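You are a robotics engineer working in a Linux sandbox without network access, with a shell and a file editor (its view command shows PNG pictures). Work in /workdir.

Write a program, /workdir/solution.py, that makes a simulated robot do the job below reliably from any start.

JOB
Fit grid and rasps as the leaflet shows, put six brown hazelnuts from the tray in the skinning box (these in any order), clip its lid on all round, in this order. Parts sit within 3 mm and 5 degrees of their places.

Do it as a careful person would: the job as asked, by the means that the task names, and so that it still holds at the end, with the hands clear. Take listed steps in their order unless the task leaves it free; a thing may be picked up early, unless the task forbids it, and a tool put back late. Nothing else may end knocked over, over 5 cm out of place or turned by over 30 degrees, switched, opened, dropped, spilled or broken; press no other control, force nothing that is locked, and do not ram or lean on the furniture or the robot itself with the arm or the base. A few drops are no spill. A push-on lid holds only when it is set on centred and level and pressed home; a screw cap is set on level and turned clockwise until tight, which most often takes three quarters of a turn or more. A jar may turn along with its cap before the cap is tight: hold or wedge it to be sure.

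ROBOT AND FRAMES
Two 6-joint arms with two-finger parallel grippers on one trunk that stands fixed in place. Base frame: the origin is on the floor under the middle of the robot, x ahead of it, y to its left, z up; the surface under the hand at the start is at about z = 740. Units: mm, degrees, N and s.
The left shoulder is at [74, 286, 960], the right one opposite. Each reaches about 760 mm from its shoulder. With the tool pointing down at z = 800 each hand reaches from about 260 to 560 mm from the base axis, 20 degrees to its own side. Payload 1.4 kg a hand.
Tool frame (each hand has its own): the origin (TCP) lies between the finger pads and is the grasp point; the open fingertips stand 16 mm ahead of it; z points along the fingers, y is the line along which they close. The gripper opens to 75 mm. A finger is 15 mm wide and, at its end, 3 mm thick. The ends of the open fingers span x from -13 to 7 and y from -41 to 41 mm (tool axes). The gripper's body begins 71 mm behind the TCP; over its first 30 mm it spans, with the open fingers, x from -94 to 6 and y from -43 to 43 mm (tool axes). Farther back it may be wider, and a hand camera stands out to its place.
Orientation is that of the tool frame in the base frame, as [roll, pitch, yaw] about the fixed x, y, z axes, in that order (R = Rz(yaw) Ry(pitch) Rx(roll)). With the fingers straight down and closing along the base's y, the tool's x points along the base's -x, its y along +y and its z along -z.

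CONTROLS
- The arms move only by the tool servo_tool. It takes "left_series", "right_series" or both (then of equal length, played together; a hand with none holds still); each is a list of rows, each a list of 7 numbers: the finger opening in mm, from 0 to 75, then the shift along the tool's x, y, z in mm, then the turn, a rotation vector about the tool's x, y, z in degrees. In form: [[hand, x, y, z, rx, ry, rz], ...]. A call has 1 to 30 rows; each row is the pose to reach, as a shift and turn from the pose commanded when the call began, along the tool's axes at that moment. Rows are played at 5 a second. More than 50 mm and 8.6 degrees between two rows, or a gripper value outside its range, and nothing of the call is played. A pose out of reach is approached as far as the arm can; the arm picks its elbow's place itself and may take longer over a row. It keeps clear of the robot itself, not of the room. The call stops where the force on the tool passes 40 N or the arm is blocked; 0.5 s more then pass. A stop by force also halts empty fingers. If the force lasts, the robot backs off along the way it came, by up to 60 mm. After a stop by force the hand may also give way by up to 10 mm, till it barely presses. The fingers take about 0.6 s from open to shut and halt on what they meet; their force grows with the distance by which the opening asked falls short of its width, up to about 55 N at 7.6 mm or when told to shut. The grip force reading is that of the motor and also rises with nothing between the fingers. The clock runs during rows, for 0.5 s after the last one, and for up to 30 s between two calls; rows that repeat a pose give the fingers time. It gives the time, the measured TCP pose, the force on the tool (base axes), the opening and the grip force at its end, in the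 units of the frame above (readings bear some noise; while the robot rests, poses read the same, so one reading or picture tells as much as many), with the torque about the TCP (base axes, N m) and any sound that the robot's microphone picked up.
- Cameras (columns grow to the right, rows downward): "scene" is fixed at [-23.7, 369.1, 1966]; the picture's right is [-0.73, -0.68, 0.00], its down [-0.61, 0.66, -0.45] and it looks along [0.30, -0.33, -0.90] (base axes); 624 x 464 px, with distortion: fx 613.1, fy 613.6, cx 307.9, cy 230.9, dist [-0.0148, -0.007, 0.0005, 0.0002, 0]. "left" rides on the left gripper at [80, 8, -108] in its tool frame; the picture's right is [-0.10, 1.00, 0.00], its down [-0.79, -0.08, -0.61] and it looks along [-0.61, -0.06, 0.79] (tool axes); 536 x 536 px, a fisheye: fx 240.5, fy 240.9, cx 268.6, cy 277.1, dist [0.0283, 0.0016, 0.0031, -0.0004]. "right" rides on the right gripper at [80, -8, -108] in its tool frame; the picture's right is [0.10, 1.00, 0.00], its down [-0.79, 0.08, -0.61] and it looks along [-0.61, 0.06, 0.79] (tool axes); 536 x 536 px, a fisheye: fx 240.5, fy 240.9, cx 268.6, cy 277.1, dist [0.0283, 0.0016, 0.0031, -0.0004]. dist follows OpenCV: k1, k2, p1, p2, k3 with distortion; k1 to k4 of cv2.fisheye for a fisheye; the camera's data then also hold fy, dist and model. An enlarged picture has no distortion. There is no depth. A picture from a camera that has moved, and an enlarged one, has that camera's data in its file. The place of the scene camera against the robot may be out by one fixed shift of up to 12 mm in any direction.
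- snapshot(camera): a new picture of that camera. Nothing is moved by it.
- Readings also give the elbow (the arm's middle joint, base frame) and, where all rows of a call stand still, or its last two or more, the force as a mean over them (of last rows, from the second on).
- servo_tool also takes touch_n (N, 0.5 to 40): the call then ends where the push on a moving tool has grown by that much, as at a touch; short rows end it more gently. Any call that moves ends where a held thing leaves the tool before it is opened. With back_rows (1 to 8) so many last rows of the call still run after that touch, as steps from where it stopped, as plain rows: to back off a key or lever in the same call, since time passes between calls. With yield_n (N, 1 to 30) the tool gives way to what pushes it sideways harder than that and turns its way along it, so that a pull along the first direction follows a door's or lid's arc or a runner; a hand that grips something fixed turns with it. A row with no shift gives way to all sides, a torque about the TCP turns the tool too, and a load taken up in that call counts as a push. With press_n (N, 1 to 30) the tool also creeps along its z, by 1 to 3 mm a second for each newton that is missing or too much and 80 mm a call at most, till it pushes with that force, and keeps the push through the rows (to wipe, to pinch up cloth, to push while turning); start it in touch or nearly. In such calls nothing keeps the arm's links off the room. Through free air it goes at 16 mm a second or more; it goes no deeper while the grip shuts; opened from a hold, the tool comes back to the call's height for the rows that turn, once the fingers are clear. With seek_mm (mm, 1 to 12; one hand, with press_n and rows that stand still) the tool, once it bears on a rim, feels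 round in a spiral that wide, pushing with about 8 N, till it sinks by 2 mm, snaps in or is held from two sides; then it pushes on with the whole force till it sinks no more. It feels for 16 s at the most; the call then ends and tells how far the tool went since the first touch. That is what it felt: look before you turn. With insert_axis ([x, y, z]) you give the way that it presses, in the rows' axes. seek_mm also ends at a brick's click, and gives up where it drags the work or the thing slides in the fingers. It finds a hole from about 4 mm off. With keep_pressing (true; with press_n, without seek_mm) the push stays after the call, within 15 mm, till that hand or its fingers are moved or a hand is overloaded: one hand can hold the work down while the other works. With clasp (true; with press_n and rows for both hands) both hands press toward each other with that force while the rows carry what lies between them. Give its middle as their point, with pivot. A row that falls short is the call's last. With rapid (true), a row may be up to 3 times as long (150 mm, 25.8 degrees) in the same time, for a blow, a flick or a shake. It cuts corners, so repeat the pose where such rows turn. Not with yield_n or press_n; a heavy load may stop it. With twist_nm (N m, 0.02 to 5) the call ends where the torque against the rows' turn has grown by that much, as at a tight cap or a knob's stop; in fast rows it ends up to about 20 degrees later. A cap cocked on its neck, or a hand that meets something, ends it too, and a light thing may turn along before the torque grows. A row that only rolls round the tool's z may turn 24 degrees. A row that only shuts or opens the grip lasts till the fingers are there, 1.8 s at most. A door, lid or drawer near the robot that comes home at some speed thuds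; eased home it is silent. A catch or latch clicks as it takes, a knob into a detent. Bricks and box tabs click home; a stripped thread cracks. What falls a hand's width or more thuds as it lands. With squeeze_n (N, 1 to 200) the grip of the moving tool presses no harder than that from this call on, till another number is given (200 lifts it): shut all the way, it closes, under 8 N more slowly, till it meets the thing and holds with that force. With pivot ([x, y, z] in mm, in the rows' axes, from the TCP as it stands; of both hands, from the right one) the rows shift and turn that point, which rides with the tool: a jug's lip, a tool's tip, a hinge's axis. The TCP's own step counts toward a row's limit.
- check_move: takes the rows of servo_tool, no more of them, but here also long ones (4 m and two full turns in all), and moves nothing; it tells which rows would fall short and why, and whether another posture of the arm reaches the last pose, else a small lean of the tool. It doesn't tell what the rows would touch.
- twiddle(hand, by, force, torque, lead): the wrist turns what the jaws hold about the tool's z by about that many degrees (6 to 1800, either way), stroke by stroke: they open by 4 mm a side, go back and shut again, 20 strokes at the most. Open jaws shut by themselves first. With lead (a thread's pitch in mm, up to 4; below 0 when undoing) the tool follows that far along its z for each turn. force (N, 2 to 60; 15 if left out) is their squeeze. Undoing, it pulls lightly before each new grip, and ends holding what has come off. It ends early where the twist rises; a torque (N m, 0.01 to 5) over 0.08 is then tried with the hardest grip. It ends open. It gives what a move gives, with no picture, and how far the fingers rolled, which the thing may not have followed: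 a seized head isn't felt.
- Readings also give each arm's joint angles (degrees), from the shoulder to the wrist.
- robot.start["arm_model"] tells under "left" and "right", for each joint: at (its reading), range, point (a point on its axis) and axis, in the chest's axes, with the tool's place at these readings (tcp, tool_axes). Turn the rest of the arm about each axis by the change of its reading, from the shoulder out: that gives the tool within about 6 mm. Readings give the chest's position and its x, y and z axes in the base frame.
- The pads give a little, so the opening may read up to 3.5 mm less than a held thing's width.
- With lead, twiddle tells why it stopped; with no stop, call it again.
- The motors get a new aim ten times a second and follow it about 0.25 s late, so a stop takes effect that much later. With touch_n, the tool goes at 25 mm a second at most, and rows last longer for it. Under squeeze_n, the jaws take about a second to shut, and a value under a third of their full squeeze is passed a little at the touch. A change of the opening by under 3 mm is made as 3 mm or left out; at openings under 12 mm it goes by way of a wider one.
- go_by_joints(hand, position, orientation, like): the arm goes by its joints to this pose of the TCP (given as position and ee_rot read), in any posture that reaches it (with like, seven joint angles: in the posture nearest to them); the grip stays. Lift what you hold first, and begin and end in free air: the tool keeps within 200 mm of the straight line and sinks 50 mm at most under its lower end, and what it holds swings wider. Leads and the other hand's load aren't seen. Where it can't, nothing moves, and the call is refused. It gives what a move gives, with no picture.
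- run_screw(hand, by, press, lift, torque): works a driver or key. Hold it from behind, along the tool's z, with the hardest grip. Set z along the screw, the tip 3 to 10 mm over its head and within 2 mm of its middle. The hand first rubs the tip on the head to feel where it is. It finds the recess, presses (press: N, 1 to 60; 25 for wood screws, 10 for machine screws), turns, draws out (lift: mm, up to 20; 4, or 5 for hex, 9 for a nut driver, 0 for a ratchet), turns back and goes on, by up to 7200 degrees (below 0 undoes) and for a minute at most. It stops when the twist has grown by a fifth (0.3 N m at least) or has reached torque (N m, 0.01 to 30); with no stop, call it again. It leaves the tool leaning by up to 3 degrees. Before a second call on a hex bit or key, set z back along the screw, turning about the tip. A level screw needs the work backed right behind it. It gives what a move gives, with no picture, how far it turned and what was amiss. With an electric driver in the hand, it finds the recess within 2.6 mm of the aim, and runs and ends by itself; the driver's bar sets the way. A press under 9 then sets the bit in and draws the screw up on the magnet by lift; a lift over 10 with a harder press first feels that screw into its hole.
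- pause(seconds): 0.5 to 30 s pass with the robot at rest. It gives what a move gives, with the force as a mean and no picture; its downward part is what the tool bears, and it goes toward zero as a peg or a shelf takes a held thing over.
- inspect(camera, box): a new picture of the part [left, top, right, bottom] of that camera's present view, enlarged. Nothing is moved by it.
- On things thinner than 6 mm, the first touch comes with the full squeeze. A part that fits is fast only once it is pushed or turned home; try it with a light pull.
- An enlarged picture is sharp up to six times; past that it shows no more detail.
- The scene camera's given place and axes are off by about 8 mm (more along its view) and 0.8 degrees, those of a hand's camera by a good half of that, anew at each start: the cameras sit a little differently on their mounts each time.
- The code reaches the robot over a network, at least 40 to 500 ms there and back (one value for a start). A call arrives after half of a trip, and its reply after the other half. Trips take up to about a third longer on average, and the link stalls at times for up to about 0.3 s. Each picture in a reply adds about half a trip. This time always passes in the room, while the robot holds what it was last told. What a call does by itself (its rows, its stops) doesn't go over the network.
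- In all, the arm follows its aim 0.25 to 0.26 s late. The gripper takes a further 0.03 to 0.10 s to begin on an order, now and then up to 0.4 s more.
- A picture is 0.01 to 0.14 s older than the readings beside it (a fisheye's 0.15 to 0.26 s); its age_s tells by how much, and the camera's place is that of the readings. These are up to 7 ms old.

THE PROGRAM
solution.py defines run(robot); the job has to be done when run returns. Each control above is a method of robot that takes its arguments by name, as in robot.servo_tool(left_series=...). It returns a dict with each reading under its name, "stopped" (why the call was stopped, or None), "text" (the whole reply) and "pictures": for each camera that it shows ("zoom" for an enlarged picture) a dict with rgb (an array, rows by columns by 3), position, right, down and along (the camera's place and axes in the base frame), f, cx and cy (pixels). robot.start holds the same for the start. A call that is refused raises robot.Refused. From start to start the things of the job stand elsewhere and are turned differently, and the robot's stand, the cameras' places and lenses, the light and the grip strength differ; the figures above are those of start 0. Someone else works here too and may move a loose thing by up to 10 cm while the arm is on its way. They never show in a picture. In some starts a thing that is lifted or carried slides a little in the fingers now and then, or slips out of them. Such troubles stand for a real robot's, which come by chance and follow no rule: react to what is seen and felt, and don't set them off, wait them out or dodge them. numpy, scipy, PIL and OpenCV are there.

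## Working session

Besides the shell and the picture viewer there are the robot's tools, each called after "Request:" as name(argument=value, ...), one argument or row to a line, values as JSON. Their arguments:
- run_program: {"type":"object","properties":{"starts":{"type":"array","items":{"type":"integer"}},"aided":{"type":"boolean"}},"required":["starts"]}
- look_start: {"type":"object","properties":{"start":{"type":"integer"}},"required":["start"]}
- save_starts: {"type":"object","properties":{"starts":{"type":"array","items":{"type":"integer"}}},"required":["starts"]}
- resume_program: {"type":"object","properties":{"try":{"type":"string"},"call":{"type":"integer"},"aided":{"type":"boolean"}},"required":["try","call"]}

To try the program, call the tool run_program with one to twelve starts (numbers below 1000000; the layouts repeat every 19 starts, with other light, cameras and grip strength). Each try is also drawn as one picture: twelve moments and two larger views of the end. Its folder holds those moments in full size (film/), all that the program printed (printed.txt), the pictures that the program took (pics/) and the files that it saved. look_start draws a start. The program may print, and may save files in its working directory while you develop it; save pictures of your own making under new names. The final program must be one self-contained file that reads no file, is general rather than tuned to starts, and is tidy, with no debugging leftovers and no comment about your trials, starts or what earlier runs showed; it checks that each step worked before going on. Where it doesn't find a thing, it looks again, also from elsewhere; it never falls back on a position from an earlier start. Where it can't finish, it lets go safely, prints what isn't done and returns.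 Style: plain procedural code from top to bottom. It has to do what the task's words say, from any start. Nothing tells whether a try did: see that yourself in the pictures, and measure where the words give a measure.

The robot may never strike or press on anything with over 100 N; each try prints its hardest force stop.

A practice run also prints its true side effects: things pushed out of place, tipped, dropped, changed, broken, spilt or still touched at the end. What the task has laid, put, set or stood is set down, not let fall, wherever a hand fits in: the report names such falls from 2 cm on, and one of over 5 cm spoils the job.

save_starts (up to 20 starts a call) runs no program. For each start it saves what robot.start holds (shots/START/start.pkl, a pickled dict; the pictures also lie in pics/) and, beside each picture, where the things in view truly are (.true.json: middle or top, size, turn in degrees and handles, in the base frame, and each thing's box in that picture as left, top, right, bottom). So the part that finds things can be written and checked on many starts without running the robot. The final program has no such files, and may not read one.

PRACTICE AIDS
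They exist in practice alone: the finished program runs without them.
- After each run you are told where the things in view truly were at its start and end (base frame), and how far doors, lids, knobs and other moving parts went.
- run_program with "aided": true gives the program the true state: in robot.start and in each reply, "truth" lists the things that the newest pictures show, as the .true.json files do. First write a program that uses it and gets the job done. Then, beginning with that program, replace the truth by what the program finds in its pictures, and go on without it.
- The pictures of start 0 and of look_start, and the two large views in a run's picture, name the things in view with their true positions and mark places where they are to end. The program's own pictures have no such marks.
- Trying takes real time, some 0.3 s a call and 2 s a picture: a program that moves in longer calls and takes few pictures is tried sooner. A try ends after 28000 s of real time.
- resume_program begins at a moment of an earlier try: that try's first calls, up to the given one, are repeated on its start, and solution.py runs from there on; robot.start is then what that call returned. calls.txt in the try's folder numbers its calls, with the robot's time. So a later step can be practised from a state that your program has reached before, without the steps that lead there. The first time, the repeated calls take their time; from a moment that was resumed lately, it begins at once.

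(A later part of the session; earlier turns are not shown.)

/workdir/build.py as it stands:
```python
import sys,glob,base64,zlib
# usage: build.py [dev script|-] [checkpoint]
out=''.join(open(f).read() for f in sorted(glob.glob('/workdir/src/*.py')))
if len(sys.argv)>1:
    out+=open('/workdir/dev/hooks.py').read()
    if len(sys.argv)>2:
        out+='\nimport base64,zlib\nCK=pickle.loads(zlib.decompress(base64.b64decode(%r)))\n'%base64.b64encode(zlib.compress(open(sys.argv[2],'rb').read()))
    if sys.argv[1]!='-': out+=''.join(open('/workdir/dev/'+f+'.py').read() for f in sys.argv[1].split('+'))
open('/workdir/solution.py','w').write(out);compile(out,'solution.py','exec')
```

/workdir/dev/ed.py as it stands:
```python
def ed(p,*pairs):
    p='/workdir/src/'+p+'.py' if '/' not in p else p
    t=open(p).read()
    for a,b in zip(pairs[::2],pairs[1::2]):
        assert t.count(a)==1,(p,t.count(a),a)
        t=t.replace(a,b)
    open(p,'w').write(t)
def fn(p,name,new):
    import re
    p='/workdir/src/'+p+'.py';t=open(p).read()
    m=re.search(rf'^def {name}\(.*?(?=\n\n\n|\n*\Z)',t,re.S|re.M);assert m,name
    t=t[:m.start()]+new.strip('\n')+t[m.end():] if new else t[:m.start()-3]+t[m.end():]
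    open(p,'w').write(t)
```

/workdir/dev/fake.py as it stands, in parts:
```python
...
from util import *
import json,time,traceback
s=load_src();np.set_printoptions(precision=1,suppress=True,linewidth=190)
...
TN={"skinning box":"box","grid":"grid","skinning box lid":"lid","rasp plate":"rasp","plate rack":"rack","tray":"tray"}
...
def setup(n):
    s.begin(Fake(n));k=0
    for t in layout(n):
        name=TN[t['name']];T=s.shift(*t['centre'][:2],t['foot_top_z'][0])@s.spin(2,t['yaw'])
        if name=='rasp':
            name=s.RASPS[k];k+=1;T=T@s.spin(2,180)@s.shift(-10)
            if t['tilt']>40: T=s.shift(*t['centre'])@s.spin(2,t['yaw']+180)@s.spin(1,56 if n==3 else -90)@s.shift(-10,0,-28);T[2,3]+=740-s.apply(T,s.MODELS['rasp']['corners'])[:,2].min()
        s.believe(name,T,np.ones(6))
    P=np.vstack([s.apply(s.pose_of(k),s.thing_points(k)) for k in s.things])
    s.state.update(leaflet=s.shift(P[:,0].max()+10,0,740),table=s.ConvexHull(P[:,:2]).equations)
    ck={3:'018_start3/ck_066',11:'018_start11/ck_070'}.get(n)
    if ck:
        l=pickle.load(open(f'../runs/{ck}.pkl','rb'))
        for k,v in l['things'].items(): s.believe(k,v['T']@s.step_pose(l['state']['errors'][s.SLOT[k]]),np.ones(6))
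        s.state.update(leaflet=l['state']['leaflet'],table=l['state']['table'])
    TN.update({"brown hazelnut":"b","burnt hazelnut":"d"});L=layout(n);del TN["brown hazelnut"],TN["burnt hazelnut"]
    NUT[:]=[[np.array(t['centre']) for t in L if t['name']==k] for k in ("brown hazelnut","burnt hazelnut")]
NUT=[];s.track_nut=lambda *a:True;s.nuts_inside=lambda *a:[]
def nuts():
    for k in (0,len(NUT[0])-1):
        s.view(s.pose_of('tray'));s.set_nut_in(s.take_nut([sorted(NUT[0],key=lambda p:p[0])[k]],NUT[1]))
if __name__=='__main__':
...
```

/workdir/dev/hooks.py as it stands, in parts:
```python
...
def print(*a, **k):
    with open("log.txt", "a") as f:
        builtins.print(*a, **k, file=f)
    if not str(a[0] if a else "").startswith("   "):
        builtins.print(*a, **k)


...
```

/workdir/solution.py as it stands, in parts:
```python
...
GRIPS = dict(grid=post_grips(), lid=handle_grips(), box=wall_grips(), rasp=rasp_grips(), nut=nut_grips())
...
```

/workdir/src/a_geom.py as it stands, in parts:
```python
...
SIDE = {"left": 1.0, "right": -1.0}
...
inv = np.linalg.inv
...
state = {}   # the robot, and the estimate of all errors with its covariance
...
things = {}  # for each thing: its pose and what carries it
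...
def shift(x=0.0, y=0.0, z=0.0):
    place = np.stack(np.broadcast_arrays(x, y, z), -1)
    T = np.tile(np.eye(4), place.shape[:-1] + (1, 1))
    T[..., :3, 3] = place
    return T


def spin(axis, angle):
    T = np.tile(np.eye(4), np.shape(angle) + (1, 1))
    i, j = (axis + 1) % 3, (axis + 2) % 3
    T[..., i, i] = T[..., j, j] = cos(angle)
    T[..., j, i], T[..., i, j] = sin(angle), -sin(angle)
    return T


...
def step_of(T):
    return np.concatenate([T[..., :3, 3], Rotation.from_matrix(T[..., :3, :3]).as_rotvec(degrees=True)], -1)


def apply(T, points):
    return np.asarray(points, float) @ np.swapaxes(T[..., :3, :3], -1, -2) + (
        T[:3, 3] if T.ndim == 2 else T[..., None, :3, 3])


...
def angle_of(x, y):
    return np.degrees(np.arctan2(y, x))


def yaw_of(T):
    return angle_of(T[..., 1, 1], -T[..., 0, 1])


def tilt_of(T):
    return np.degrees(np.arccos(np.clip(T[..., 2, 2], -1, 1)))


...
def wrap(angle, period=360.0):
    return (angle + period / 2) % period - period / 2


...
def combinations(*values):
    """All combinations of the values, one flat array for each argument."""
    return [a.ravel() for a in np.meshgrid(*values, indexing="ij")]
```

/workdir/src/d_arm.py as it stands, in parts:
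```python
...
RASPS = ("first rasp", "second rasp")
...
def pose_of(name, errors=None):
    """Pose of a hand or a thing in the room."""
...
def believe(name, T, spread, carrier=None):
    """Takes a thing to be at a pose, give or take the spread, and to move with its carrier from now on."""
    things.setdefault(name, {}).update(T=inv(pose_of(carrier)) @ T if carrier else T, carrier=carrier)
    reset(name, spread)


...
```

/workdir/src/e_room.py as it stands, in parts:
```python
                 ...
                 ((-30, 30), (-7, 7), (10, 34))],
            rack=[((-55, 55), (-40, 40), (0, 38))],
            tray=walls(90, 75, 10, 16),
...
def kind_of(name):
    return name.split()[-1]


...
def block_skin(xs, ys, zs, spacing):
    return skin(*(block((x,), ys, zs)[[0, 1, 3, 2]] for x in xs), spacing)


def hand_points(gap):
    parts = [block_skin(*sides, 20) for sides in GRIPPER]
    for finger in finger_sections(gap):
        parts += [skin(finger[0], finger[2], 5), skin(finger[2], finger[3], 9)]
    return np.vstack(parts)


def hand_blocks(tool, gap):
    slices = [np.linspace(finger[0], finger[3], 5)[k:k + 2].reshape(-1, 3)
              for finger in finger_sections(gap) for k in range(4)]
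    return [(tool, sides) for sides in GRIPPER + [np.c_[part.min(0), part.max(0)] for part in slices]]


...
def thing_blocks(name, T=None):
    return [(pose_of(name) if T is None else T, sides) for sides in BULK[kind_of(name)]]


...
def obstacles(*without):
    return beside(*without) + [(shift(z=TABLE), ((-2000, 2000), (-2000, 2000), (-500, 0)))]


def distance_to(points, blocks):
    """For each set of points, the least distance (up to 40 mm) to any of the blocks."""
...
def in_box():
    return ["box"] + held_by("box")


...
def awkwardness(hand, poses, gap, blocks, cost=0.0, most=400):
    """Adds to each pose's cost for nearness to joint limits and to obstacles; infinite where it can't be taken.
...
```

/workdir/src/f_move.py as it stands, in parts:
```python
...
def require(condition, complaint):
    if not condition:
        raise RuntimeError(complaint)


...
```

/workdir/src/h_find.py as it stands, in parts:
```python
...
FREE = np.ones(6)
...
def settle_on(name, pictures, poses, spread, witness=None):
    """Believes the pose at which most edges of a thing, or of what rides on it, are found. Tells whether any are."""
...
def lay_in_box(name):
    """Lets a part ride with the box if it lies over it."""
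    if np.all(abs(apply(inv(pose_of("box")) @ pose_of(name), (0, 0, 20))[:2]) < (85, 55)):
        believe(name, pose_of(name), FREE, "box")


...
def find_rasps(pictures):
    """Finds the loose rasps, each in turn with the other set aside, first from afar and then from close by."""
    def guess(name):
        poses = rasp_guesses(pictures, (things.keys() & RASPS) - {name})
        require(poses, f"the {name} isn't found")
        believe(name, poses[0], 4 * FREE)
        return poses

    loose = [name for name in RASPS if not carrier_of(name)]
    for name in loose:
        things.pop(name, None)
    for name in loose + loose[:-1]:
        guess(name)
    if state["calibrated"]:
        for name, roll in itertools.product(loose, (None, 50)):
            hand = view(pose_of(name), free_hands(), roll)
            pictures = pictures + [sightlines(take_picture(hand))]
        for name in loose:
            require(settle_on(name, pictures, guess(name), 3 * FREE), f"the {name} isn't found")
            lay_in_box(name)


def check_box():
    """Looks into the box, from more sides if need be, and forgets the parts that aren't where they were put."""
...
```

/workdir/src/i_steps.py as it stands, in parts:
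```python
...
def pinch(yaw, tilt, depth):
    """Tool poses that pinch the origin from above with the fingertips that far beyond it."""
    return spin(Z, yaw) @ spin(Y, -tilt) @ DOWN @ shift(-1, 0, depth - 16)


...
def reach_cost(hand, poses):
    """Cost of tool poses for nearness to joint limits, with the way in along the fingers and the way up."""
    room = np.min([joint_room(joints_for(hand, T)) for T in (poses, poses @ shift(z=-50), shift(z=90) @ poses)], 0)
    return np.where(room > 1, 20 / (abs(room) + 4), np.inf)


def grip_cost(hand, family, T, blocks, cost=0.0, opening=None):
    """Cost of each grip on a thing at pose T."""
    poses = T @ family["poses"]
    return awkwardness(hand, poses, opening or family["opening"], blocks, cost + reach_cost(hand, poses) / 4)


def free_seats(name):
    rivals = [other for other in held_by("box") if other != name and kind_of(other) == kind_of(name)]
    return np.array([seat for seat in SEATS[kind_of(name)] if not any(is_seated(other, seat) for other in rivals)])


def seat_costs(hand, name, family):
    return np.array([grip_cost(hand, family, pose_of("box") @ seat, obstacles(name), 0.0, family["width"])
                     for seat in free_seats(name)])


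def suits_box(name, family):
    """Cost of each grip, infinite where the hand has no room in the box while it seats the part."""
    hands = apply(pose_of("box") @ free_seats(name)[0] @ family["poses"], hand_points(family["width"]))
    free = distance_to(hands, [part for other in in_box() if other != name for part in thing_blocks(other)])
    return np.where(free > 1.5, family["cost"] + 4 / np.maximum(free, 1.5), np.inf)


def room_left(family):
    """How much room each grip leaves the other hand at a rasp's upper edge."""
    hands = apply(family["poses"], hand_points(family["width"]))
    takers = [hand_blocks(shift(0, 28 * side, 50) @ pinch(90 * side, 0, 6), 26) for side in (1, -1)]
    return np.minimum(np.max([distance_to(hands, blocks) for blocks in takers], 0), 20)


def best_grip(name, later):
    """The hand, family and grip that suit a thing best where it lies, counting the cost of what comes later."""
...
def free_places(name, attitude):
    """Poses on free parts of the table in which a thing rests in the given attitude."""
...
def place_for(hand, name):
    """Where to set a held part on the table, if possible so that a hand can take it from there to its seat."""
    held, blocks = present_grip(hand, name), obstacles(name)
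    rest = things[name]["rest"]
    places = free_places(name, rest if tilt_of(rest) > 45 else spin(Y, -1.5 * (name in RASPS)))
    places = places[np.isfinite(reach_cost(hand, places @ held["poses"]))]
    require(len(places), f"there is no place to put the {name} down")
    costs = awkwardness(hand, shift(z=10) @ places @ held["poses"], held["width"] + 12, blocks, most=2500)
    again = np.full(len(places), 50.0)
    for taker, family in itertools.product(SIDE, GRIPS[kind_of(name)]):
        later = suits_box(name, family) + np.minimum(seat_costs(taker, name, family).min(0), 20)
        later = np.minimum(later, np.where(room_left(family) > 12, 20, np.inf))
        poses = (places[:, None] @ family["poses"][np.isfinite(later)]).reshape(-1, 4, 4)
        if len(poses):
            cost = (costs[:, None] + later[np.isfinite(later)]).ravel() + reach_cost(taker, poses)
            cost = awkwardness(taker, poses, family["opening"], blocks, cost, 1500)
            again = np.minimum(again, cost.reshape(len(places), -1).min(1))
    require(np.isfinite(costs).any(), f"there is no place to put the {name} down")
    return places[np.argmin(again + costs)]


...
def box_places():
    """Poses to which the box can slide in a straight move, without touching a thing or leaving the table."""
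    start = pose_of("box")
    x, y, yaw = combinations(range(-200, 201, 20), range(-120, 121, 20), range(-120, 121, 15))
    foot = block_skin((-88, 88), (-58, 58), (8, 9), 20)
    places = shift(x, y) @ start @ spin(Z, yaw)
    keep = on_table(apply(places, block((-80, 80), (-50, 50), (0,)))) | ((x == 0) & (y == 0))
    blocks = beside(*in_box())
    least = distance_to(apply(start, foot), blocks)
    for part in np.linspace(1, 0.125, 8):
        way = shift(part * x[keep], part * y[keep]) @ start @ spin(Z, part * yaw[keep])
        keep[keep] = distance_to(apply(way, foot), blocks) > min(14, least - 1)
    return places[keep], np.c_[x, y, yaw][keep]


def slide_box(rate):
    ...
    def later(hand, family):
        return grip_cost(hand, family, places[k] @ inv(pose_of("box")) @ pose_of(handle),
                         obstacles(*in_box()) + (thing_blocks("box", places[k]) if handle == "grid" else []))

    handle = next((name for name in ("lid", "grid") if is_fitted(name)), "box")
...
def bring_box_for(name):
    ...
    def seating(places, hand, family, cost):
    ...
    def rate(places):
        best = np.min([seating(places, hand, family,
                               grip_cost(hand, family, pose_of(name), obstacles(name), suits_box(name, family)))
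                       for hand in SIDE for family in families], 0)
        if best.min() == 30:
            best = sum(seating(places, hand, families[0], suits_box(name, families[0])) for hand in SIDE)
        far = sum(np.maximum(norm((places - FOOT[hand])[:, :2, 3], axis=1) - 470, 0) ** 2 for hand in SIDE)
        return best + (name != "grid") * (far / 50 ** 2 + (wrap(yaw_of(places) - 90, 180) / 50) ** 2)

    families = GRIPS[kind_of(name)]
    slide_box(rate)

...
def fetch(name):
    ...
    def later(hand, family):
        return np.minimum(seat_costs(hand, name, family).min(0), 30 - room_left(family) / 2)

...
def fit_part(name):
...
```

View /workdir/v/a.jpg

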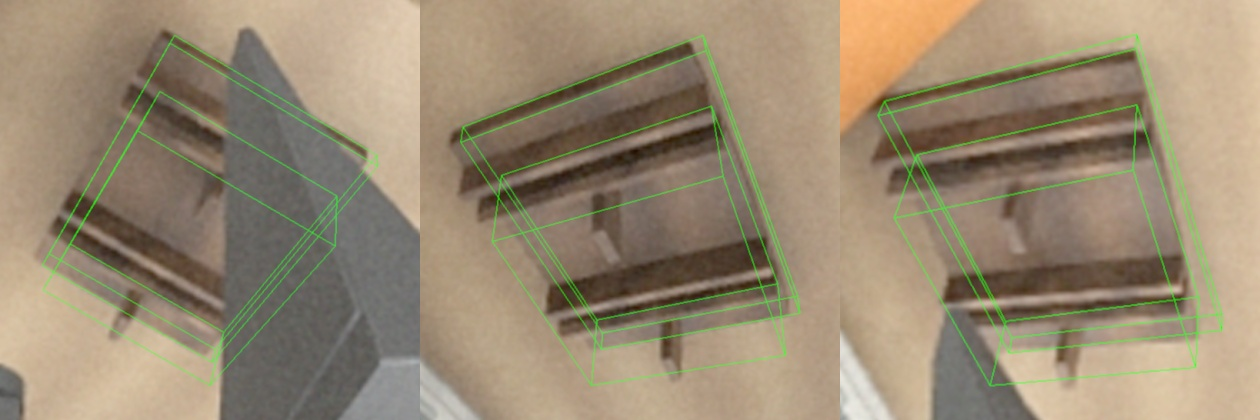

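```bash
cd /workdir && python3 - <<'EOF'
import sys;sys.path.insert(0,'dev')
from ed import *
ed('e_room','rack=[((-55, 55), (-40, 40), (0, 38))]','rack=[((-55, 55), (-40, 40), (0, 8)), ((-40, 40), (-40, 40), (0, 26)), ((-50, 50), (-8, 8), (0, 38))]')
ed('i_steps','''        return best + (name != "grid") * (far / 50 ** 2 + (wrap(yaw_of(places) - 90, 180) / 50) ** 2)

    families = GRIPS[kind_of(name)]
''','''        best += 30 * (distance_to(apply(places, block_skin((-85, 85), (-55, 55), (30, 70), 25)), way_in) < 10)
        return best + (name != "grid") * (far / 50 ** 2 + (wrap(yaw_of(places) - 90, 180) / 50) ** 2)

    families = GRIPS[kind_of(name)]
    choice = best_grip(name, lambda hand, family: 0.0)
    way_in = hand_blocks(pose_of(name) @ choice[2], 30) if choice else [(pose_of(name), [(-130, 130)] * 3)]
''')
ed('/workdir/dev/fake.py','''def nuts():
''','''def nuts():
    if 'tray' not in s.things or not NUT[0]: return
''')
EOF
cd dev; export OMP_NUM_THREADS=1; (python3 fake.py 3 4 5 6 7  >f1.txt 2>&1 &  python3 fake.py 8 9 11 15 18 > f2.txt 2>&1; wait); cat f1.txt f2.txt
```

```text
3 gr:rw13t30 gr:rw13t30 -> 514 -33 98 fi:rw4t36 gr:rw13t30 -> 554 -33 68 se:rw55t42 se:lw4t63 OVER [308. 141. 932.] ang 96.0 nu:rw16t0 nu:rw16t0 gr:rw13t30 -> 514 -33 98 li:lw60t35 li:rw60t30 -> 514 -13 158 | 177
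4 gr:rw13t30 gr:rw13t30 -> 423 18 -87 fi:rw4t20 se:rw4t35 li:lw14t10 li:lw14t15 -> 423 -2 -27 | 123
5 gr:rw13t40 gr:rw13t40 -> 429 -1 -79 fi:rw4t30 se:rw4t30 nu:rw16t0 nu:rw16t0 li:lw14t15 | 135
6 gr:lw13t20 fi:rw4t0 se:rw4t35 nu:rw16t0 nu:rw16t0 li:lw14t20 li:lw14t20 -> 418 -42 -35 | 137
7 gr:rw13t20 gr:rw13t20 -> 415 -16 -76 fi:rw4t10 se:rw4t10 nu:rw16t0 nu:rw16t0 li:lw14t10 | 139
8 gr:rw13t10 fi:rw4t15 se:rw4t35 nu:rw16t0 nu:rw16t0 li:rw14t30 li:rw60t15 -> 423 -103 149 | 135
9 gr:rw13t20 gr:rw13t20 -> 346 -65 -94 fi:rw4t0 se:rw4t35 nu:rw16t0 nu:rw16t0 li:lw14t10 | 133
11 gr:lw13t20 gr:lw13t20 -> 394 118 96 fi:rw4t20 se:lw4t44 DOWN [456. 271.] 94.0 se:lw4t3 DOWN [437. 301.] 94.0 se:lw4t3 DOWN [437. 301.] 94.0 se:lw4t3 DOWN [437. 301.] 94.0 ** fit_part no grip brings the second rasp to its seat [] nu:rw16t0 nu:rw16t0 li:lw14t5 | 180
15 gr:lw13t20 gr:lw13t20 -> 470 78 -61 fi:lw4t35 gr:lw13t10 -> 390 138 59 se:rw4t10 nu:rw16t0 nu:rw16t0 li:lw14t0 | 145
18 gr:rw13t30 gr:rw13t30 -> 414 -36 -90 fi:rw4t10 se:rw4t35 se:lw4t70 OVER [ 364.  160. 1003.] ang 120.0 nu:rw16t0 nu:rw16t0 li:lw14t15 li:lw14t15 -> 434 -16 -30 | 158
```

```bash
cd /workdir/dev && cat > tg3.py <<'EOF'
from fake import *
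name='second rasp'
setup(11);s.fit_part('grid');s.fit_part('first rasp');print()
out,yaw,tilt=s.combinations((0,1),(0,180),range(-130,131,5))
for i,f in enumerate(s.GRIPS['rasp'][:2]):
    lean=s.angle_of(-f['poses'][:,2,2],-f['poses'][:,0,2]).round()
    ok=np.isfinite(s.suits_box(name,f));print(i,'suits',sorted(set(lean[ok].astype(int).tolist())),'room',sorted(set(lean[s.room_left(f)>12].astype(int).tolist())))
    for h in s.SIDE:
        c=s.seat_costs(h,name,f).min(0);print(h,np.isfinite(c).sum(),c.min(),sorted(set(lean[np.isfinite(c)].astype(int).tolist())))
print(s.step_of(s.pose_of('box')@s.free_seats(name)[0]))
P,M=s.box_places();print(len(P),M.min(0),M.max(0))
EOF
python3 tg3.py
```

```text
gr:lw13t20 gr:lw13t20 -> 394 118 96 fi:rw4t20 
0 suits [0] room []
left 21 4.511785599055177 [0]
right 0 inf []
1 suits [-50, -45, -40, -35, -30, -25, -20, -15, -10, -5, 0, 5, 10, 15, 20, 25, 30, 35, 40, 45, 50, 55] room [90, 95, 100, 105, 110, 115, 120, 125, 130]
left 27 1.1533289630025676 [-50, -45, -40, -35, -30, -25, -20, -15, -10, -5, 0, 5, 10, 15, 20, 25, 30]
right 8 1.7421088922092978 [35, 40, 45, 50, 55]
[386.3 187.5 744.    0.    0.  -83.9]
297 [   0    0 -120] [200 100 120]
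```

```bash
cd /workdir && python3 - <<'EOF'
import sys;sys.path.insert(0,'dev')
from ed import *
ed('i_steps','''        if best.min() == 30:
            best = sum(seating(places, hand, families[0], suits_box(name, families[0])) for hand in SIDE)
''','''        passed = sum(seating(places, hand, families[0], suits_box(name, families[0])) for hand in SIDE)
        best = np.where(best < 30, best, 14 + passed / 2)
''','range(-120, 121, 20), range(-120, 121, 15))','range(-120, 121, 20), range(-180, 181, 15))',
'''        return grip_cost(hand, family, places[k] @ inv(pose_of("box")) @ pose_of(handle),
                         obstacles(*in_box()) + (thing_blocks("box", places[k]) if handle == "grid" else []))
''','''        seat = inv(pose_of("box")) @ pose_of(handle)
        halfway = shift(*moves[k, :2] / 2) @ pose_of("box") @ spin(Z, moves[k, 2] / 2)
        blocks = obstacles(*in_box()) + (thing_blocks("box", places[k]) if handle == "grid" else [])
        return grip_cost(hand, family, places[k] @ seat, blocks, reach_cost(hand, halfway @ seat @ family["poses"]) / 8)
''')
ed('h_find','''            require(settle_on(name, pictures, guess(name), 3 * FREE), f"the {name} isn't found")
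            lay_in_box(name)
''','''            require(settle_on(name, pictures, guess(name), 3 * FREE), f"the {name} isn't found")
        for name, T in zip(loose, sorted(map(pose_of, loose), key=lambda T: tilt_of(T) < 45)):
            believe(name, T, 2 * FREE)  # a lying rasp goes first, while both seats are free
            lay_in_box(name)
''')
ed('/workdir/dev/fake.py','''    TN.update(''','''    for k,T in zip(s.RASPS,sorted(map(s.pose_of,s.RASPS),key=lambda T:s.tilt_of(T)<45)*1 if not os.environ.get('KEEP') else []): s.believe(k,T,np.ones(6))
    TN.update(''','import json,','import os,json,')
EOF
cd dev; export OMP_NUM_THREADS=1; (python3 fake.py 3 11 18 15 >f1.txt 2>&1 &  KEEP=1 python3 fake.py 3 11 18 > f2.txt 2>&1; wait); cat f1.txt f2.txt
```

```text
3 gr:rw13t30 gr:rw13t30 -> 514 -33 98 fi:rw55t42 fi:lw4t48 OVER [385.  22. 913.] ang 63.0 gr:rw13t30 -> 534 -73 128 se:rw4t46 nu:rw16t0 nu:rw16t0 gr:rw13t30 -> 514 -33 128 li:lw14t30 | 165
11 gr:lw13t20 gr:lw13t20 -> 394 118 96 fi:lw4t44 DOWN [427. 235.] 94.0 fi:lw4t9 fi:rw4t79 OVER [309.  19. 998.] ang 85.0 gr:lw13t20 -> 394 158 -84 se:rw4t20 nu:rw16t0 nu:rw16t0 li:lw14t0 | 178
18 gr:rw13t30 gr:rw13t30 -> 394 -36 -90 fi:rw4t35 fi:lw4t70 OVER [ 364.  160. 1003.] ang 120.0 se:rw4t10 nu:rw16t0 nu:rw16t0 li:lw14t15 | 154
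15 gr:lw13t20 gr:lw13t20 -> 470 78 -61 fi:lw4t35 gr:lw13t10 -> 390 138 59 se:rw4t10 nu:rw16t0 nu:rw16t0 li:lw14t0 | 145
3 gr:rw13t30 gr:rw13t30 -> 514 -33 98 fi:rw4t36 gr:rw13t30 -> 554 -33 68 se:rw55t42 se:lw4t63 OVER [308. 141. 932.] ang 96.0 nu:rw16t0 nu:rw16t0 gr:rw13t30 -> 514 -33 98 li:lw60t35 li:rw60t30 -> 514 -13 158 | 177
11 gr:lw13t20 gr:lw13t20 -> 394 118 96 fi:rw4t20 gr:lw13t20 -> 394 158 -84 se:lw4t44 DOWN [587. 181.] 94.0 se:lw4t3 DOWN [587. 181.] 94.0 se:lw4t3 DOWN [587. 181.] 94.0 se:lw4t3 DOWN [587. 181.] 94.0 ** fit_part no grip brings the second rasp to its seat [] nu:rw16t0 nu:rw16t0 li:lw14t0 | 190
18 gr:rw13t30 gr:rw13t30 -> 414 -36 -90 fi:rw4t10 se:rw4t35 se:lw4t70 OVER [ 364.  160. 1003.] ang 120.0 nu:rw16t0 nu:rw16t0 li:lw14t15 li:lw14t20 -> 434 -16 -30 | 158
```

```bash
cd /workdir && python3 - <<'EOF'
import sys;sys.path.insert(0,'dev')
from ed import *
ed('i_steps','''    rest = things[name]["rest"]
    places = free_places(name, rest if tilt_of(rest) > 45 else spin(Y, -1.5 * (name in RASPS)))
    places = places[np.isfinite(reach_cost(hand, places @ held["poses"]))]
    require(len(places), f"there is no place to put the {name} down")
    costs = awkwardness(hand, shift(z=10) @ places @ held["poses"], held["width"] + 12, blocks, most=2500)
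''','''    attitudes = [rest for rest in [things[name]["rest"]] if tilt_of(rest) > 45] + [spin(Y, -1.5 * (name in RASPS))]
    for attitude in attitudes[::1 if state["setbacks"] < 2 else -1]:
        places = free_places(name, attitude)
        poses = shift(z=10) @ places @ held["poses"]
        costs = awkwardness(hand, poses, held["width"] + 12, blocks, reach_cost(hand, poses) / 4, 2500)
        if np.isfinite(costs).any():
            break
    places, costs = places[np.isfinite(costs)], costs[np.isfinite(costs)]
    require(len(places), f"there is no place to put the {name} down")
''','''    require(np.isfinite(costs).any(), f"there is no place to put the {name} down")
''','',
'''        later = np.minimum(later, np.where(room_left(family) > 12, 20, np.inf))
        poses = (places[:, None] @ family["poses"][np.isfinite(later)]).reshape(-1, 4, 4)
        if len(poses):
            cost = (costs[:, None] + later[np.isfinite(later)]).ravel() + reach_cost(taker, poses)
''','''        later = np.minimum(later, detour_cost(family))
        poses = (places[:, None] @ family["poses"][later < 25]).reshape(-1, 4, 4)
        if len(poses):
            cost = (costs[:, None] + later[later < 25]).ravel() + reach_cost(taker, poses)
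''','30 - room_left(family) / 2)','detour_cost(family))')
fn('i_steps','room_left','''
def detour_cost(family):
    """Cost of each grip on a rasp that has to be gripped anew. It should leave the other hand room at the upper
    edge or, after setbacks, come from above so that the rasp can be stood on the table."""
    if state["setbacks"] >= 2:
        return 30 + 10 * family["poses"][:, 2, 2]
    hands = apply(family["poses"], hand_points(family["width"]))
    takers = [hand_blocks(shift(0, 28 * side, 50) @ pinch(90 * side, 0, 6), 26) for side in (1, -1)]
    return 30 - np.minimum(np.max([distance_to(hands, blocks) for blocks in takers], 0), 20) / 2
''')
EOF
cd dev; export OMP_NUM_THREADS=1; (python3 fake.py 11 >f1.txt 2>&1 &  python3 fake.py 18 > f2.txt 2>&1; wait); cat f1.txt f2.txt; cd ..; python3 build.py u
```

```text
11 gr:lw13t20 gr:lw13t20 -> 394 118 96 fi:lw4t44 DOWN [427. 235.] 94.0 fi:lw4t9 fi:rw4t79 OVER [309.  19. 998.] ang 85.0 gr:lw13t20 -> 394 158 -84 se:rw4t20 nu:rw16t0 nu:rw16t0 li:lw14t0 | 178
18 gr:rw13t30 gr:rw13t30 -> 394 -36 -90 fi:rw4t35 fi:lw4t70 OVER [ 364.  160. 1003.] ang 120.0 se:rw4t10 nu:rw16t0 nu:rw16t0 li:lw14t15 | 154
```

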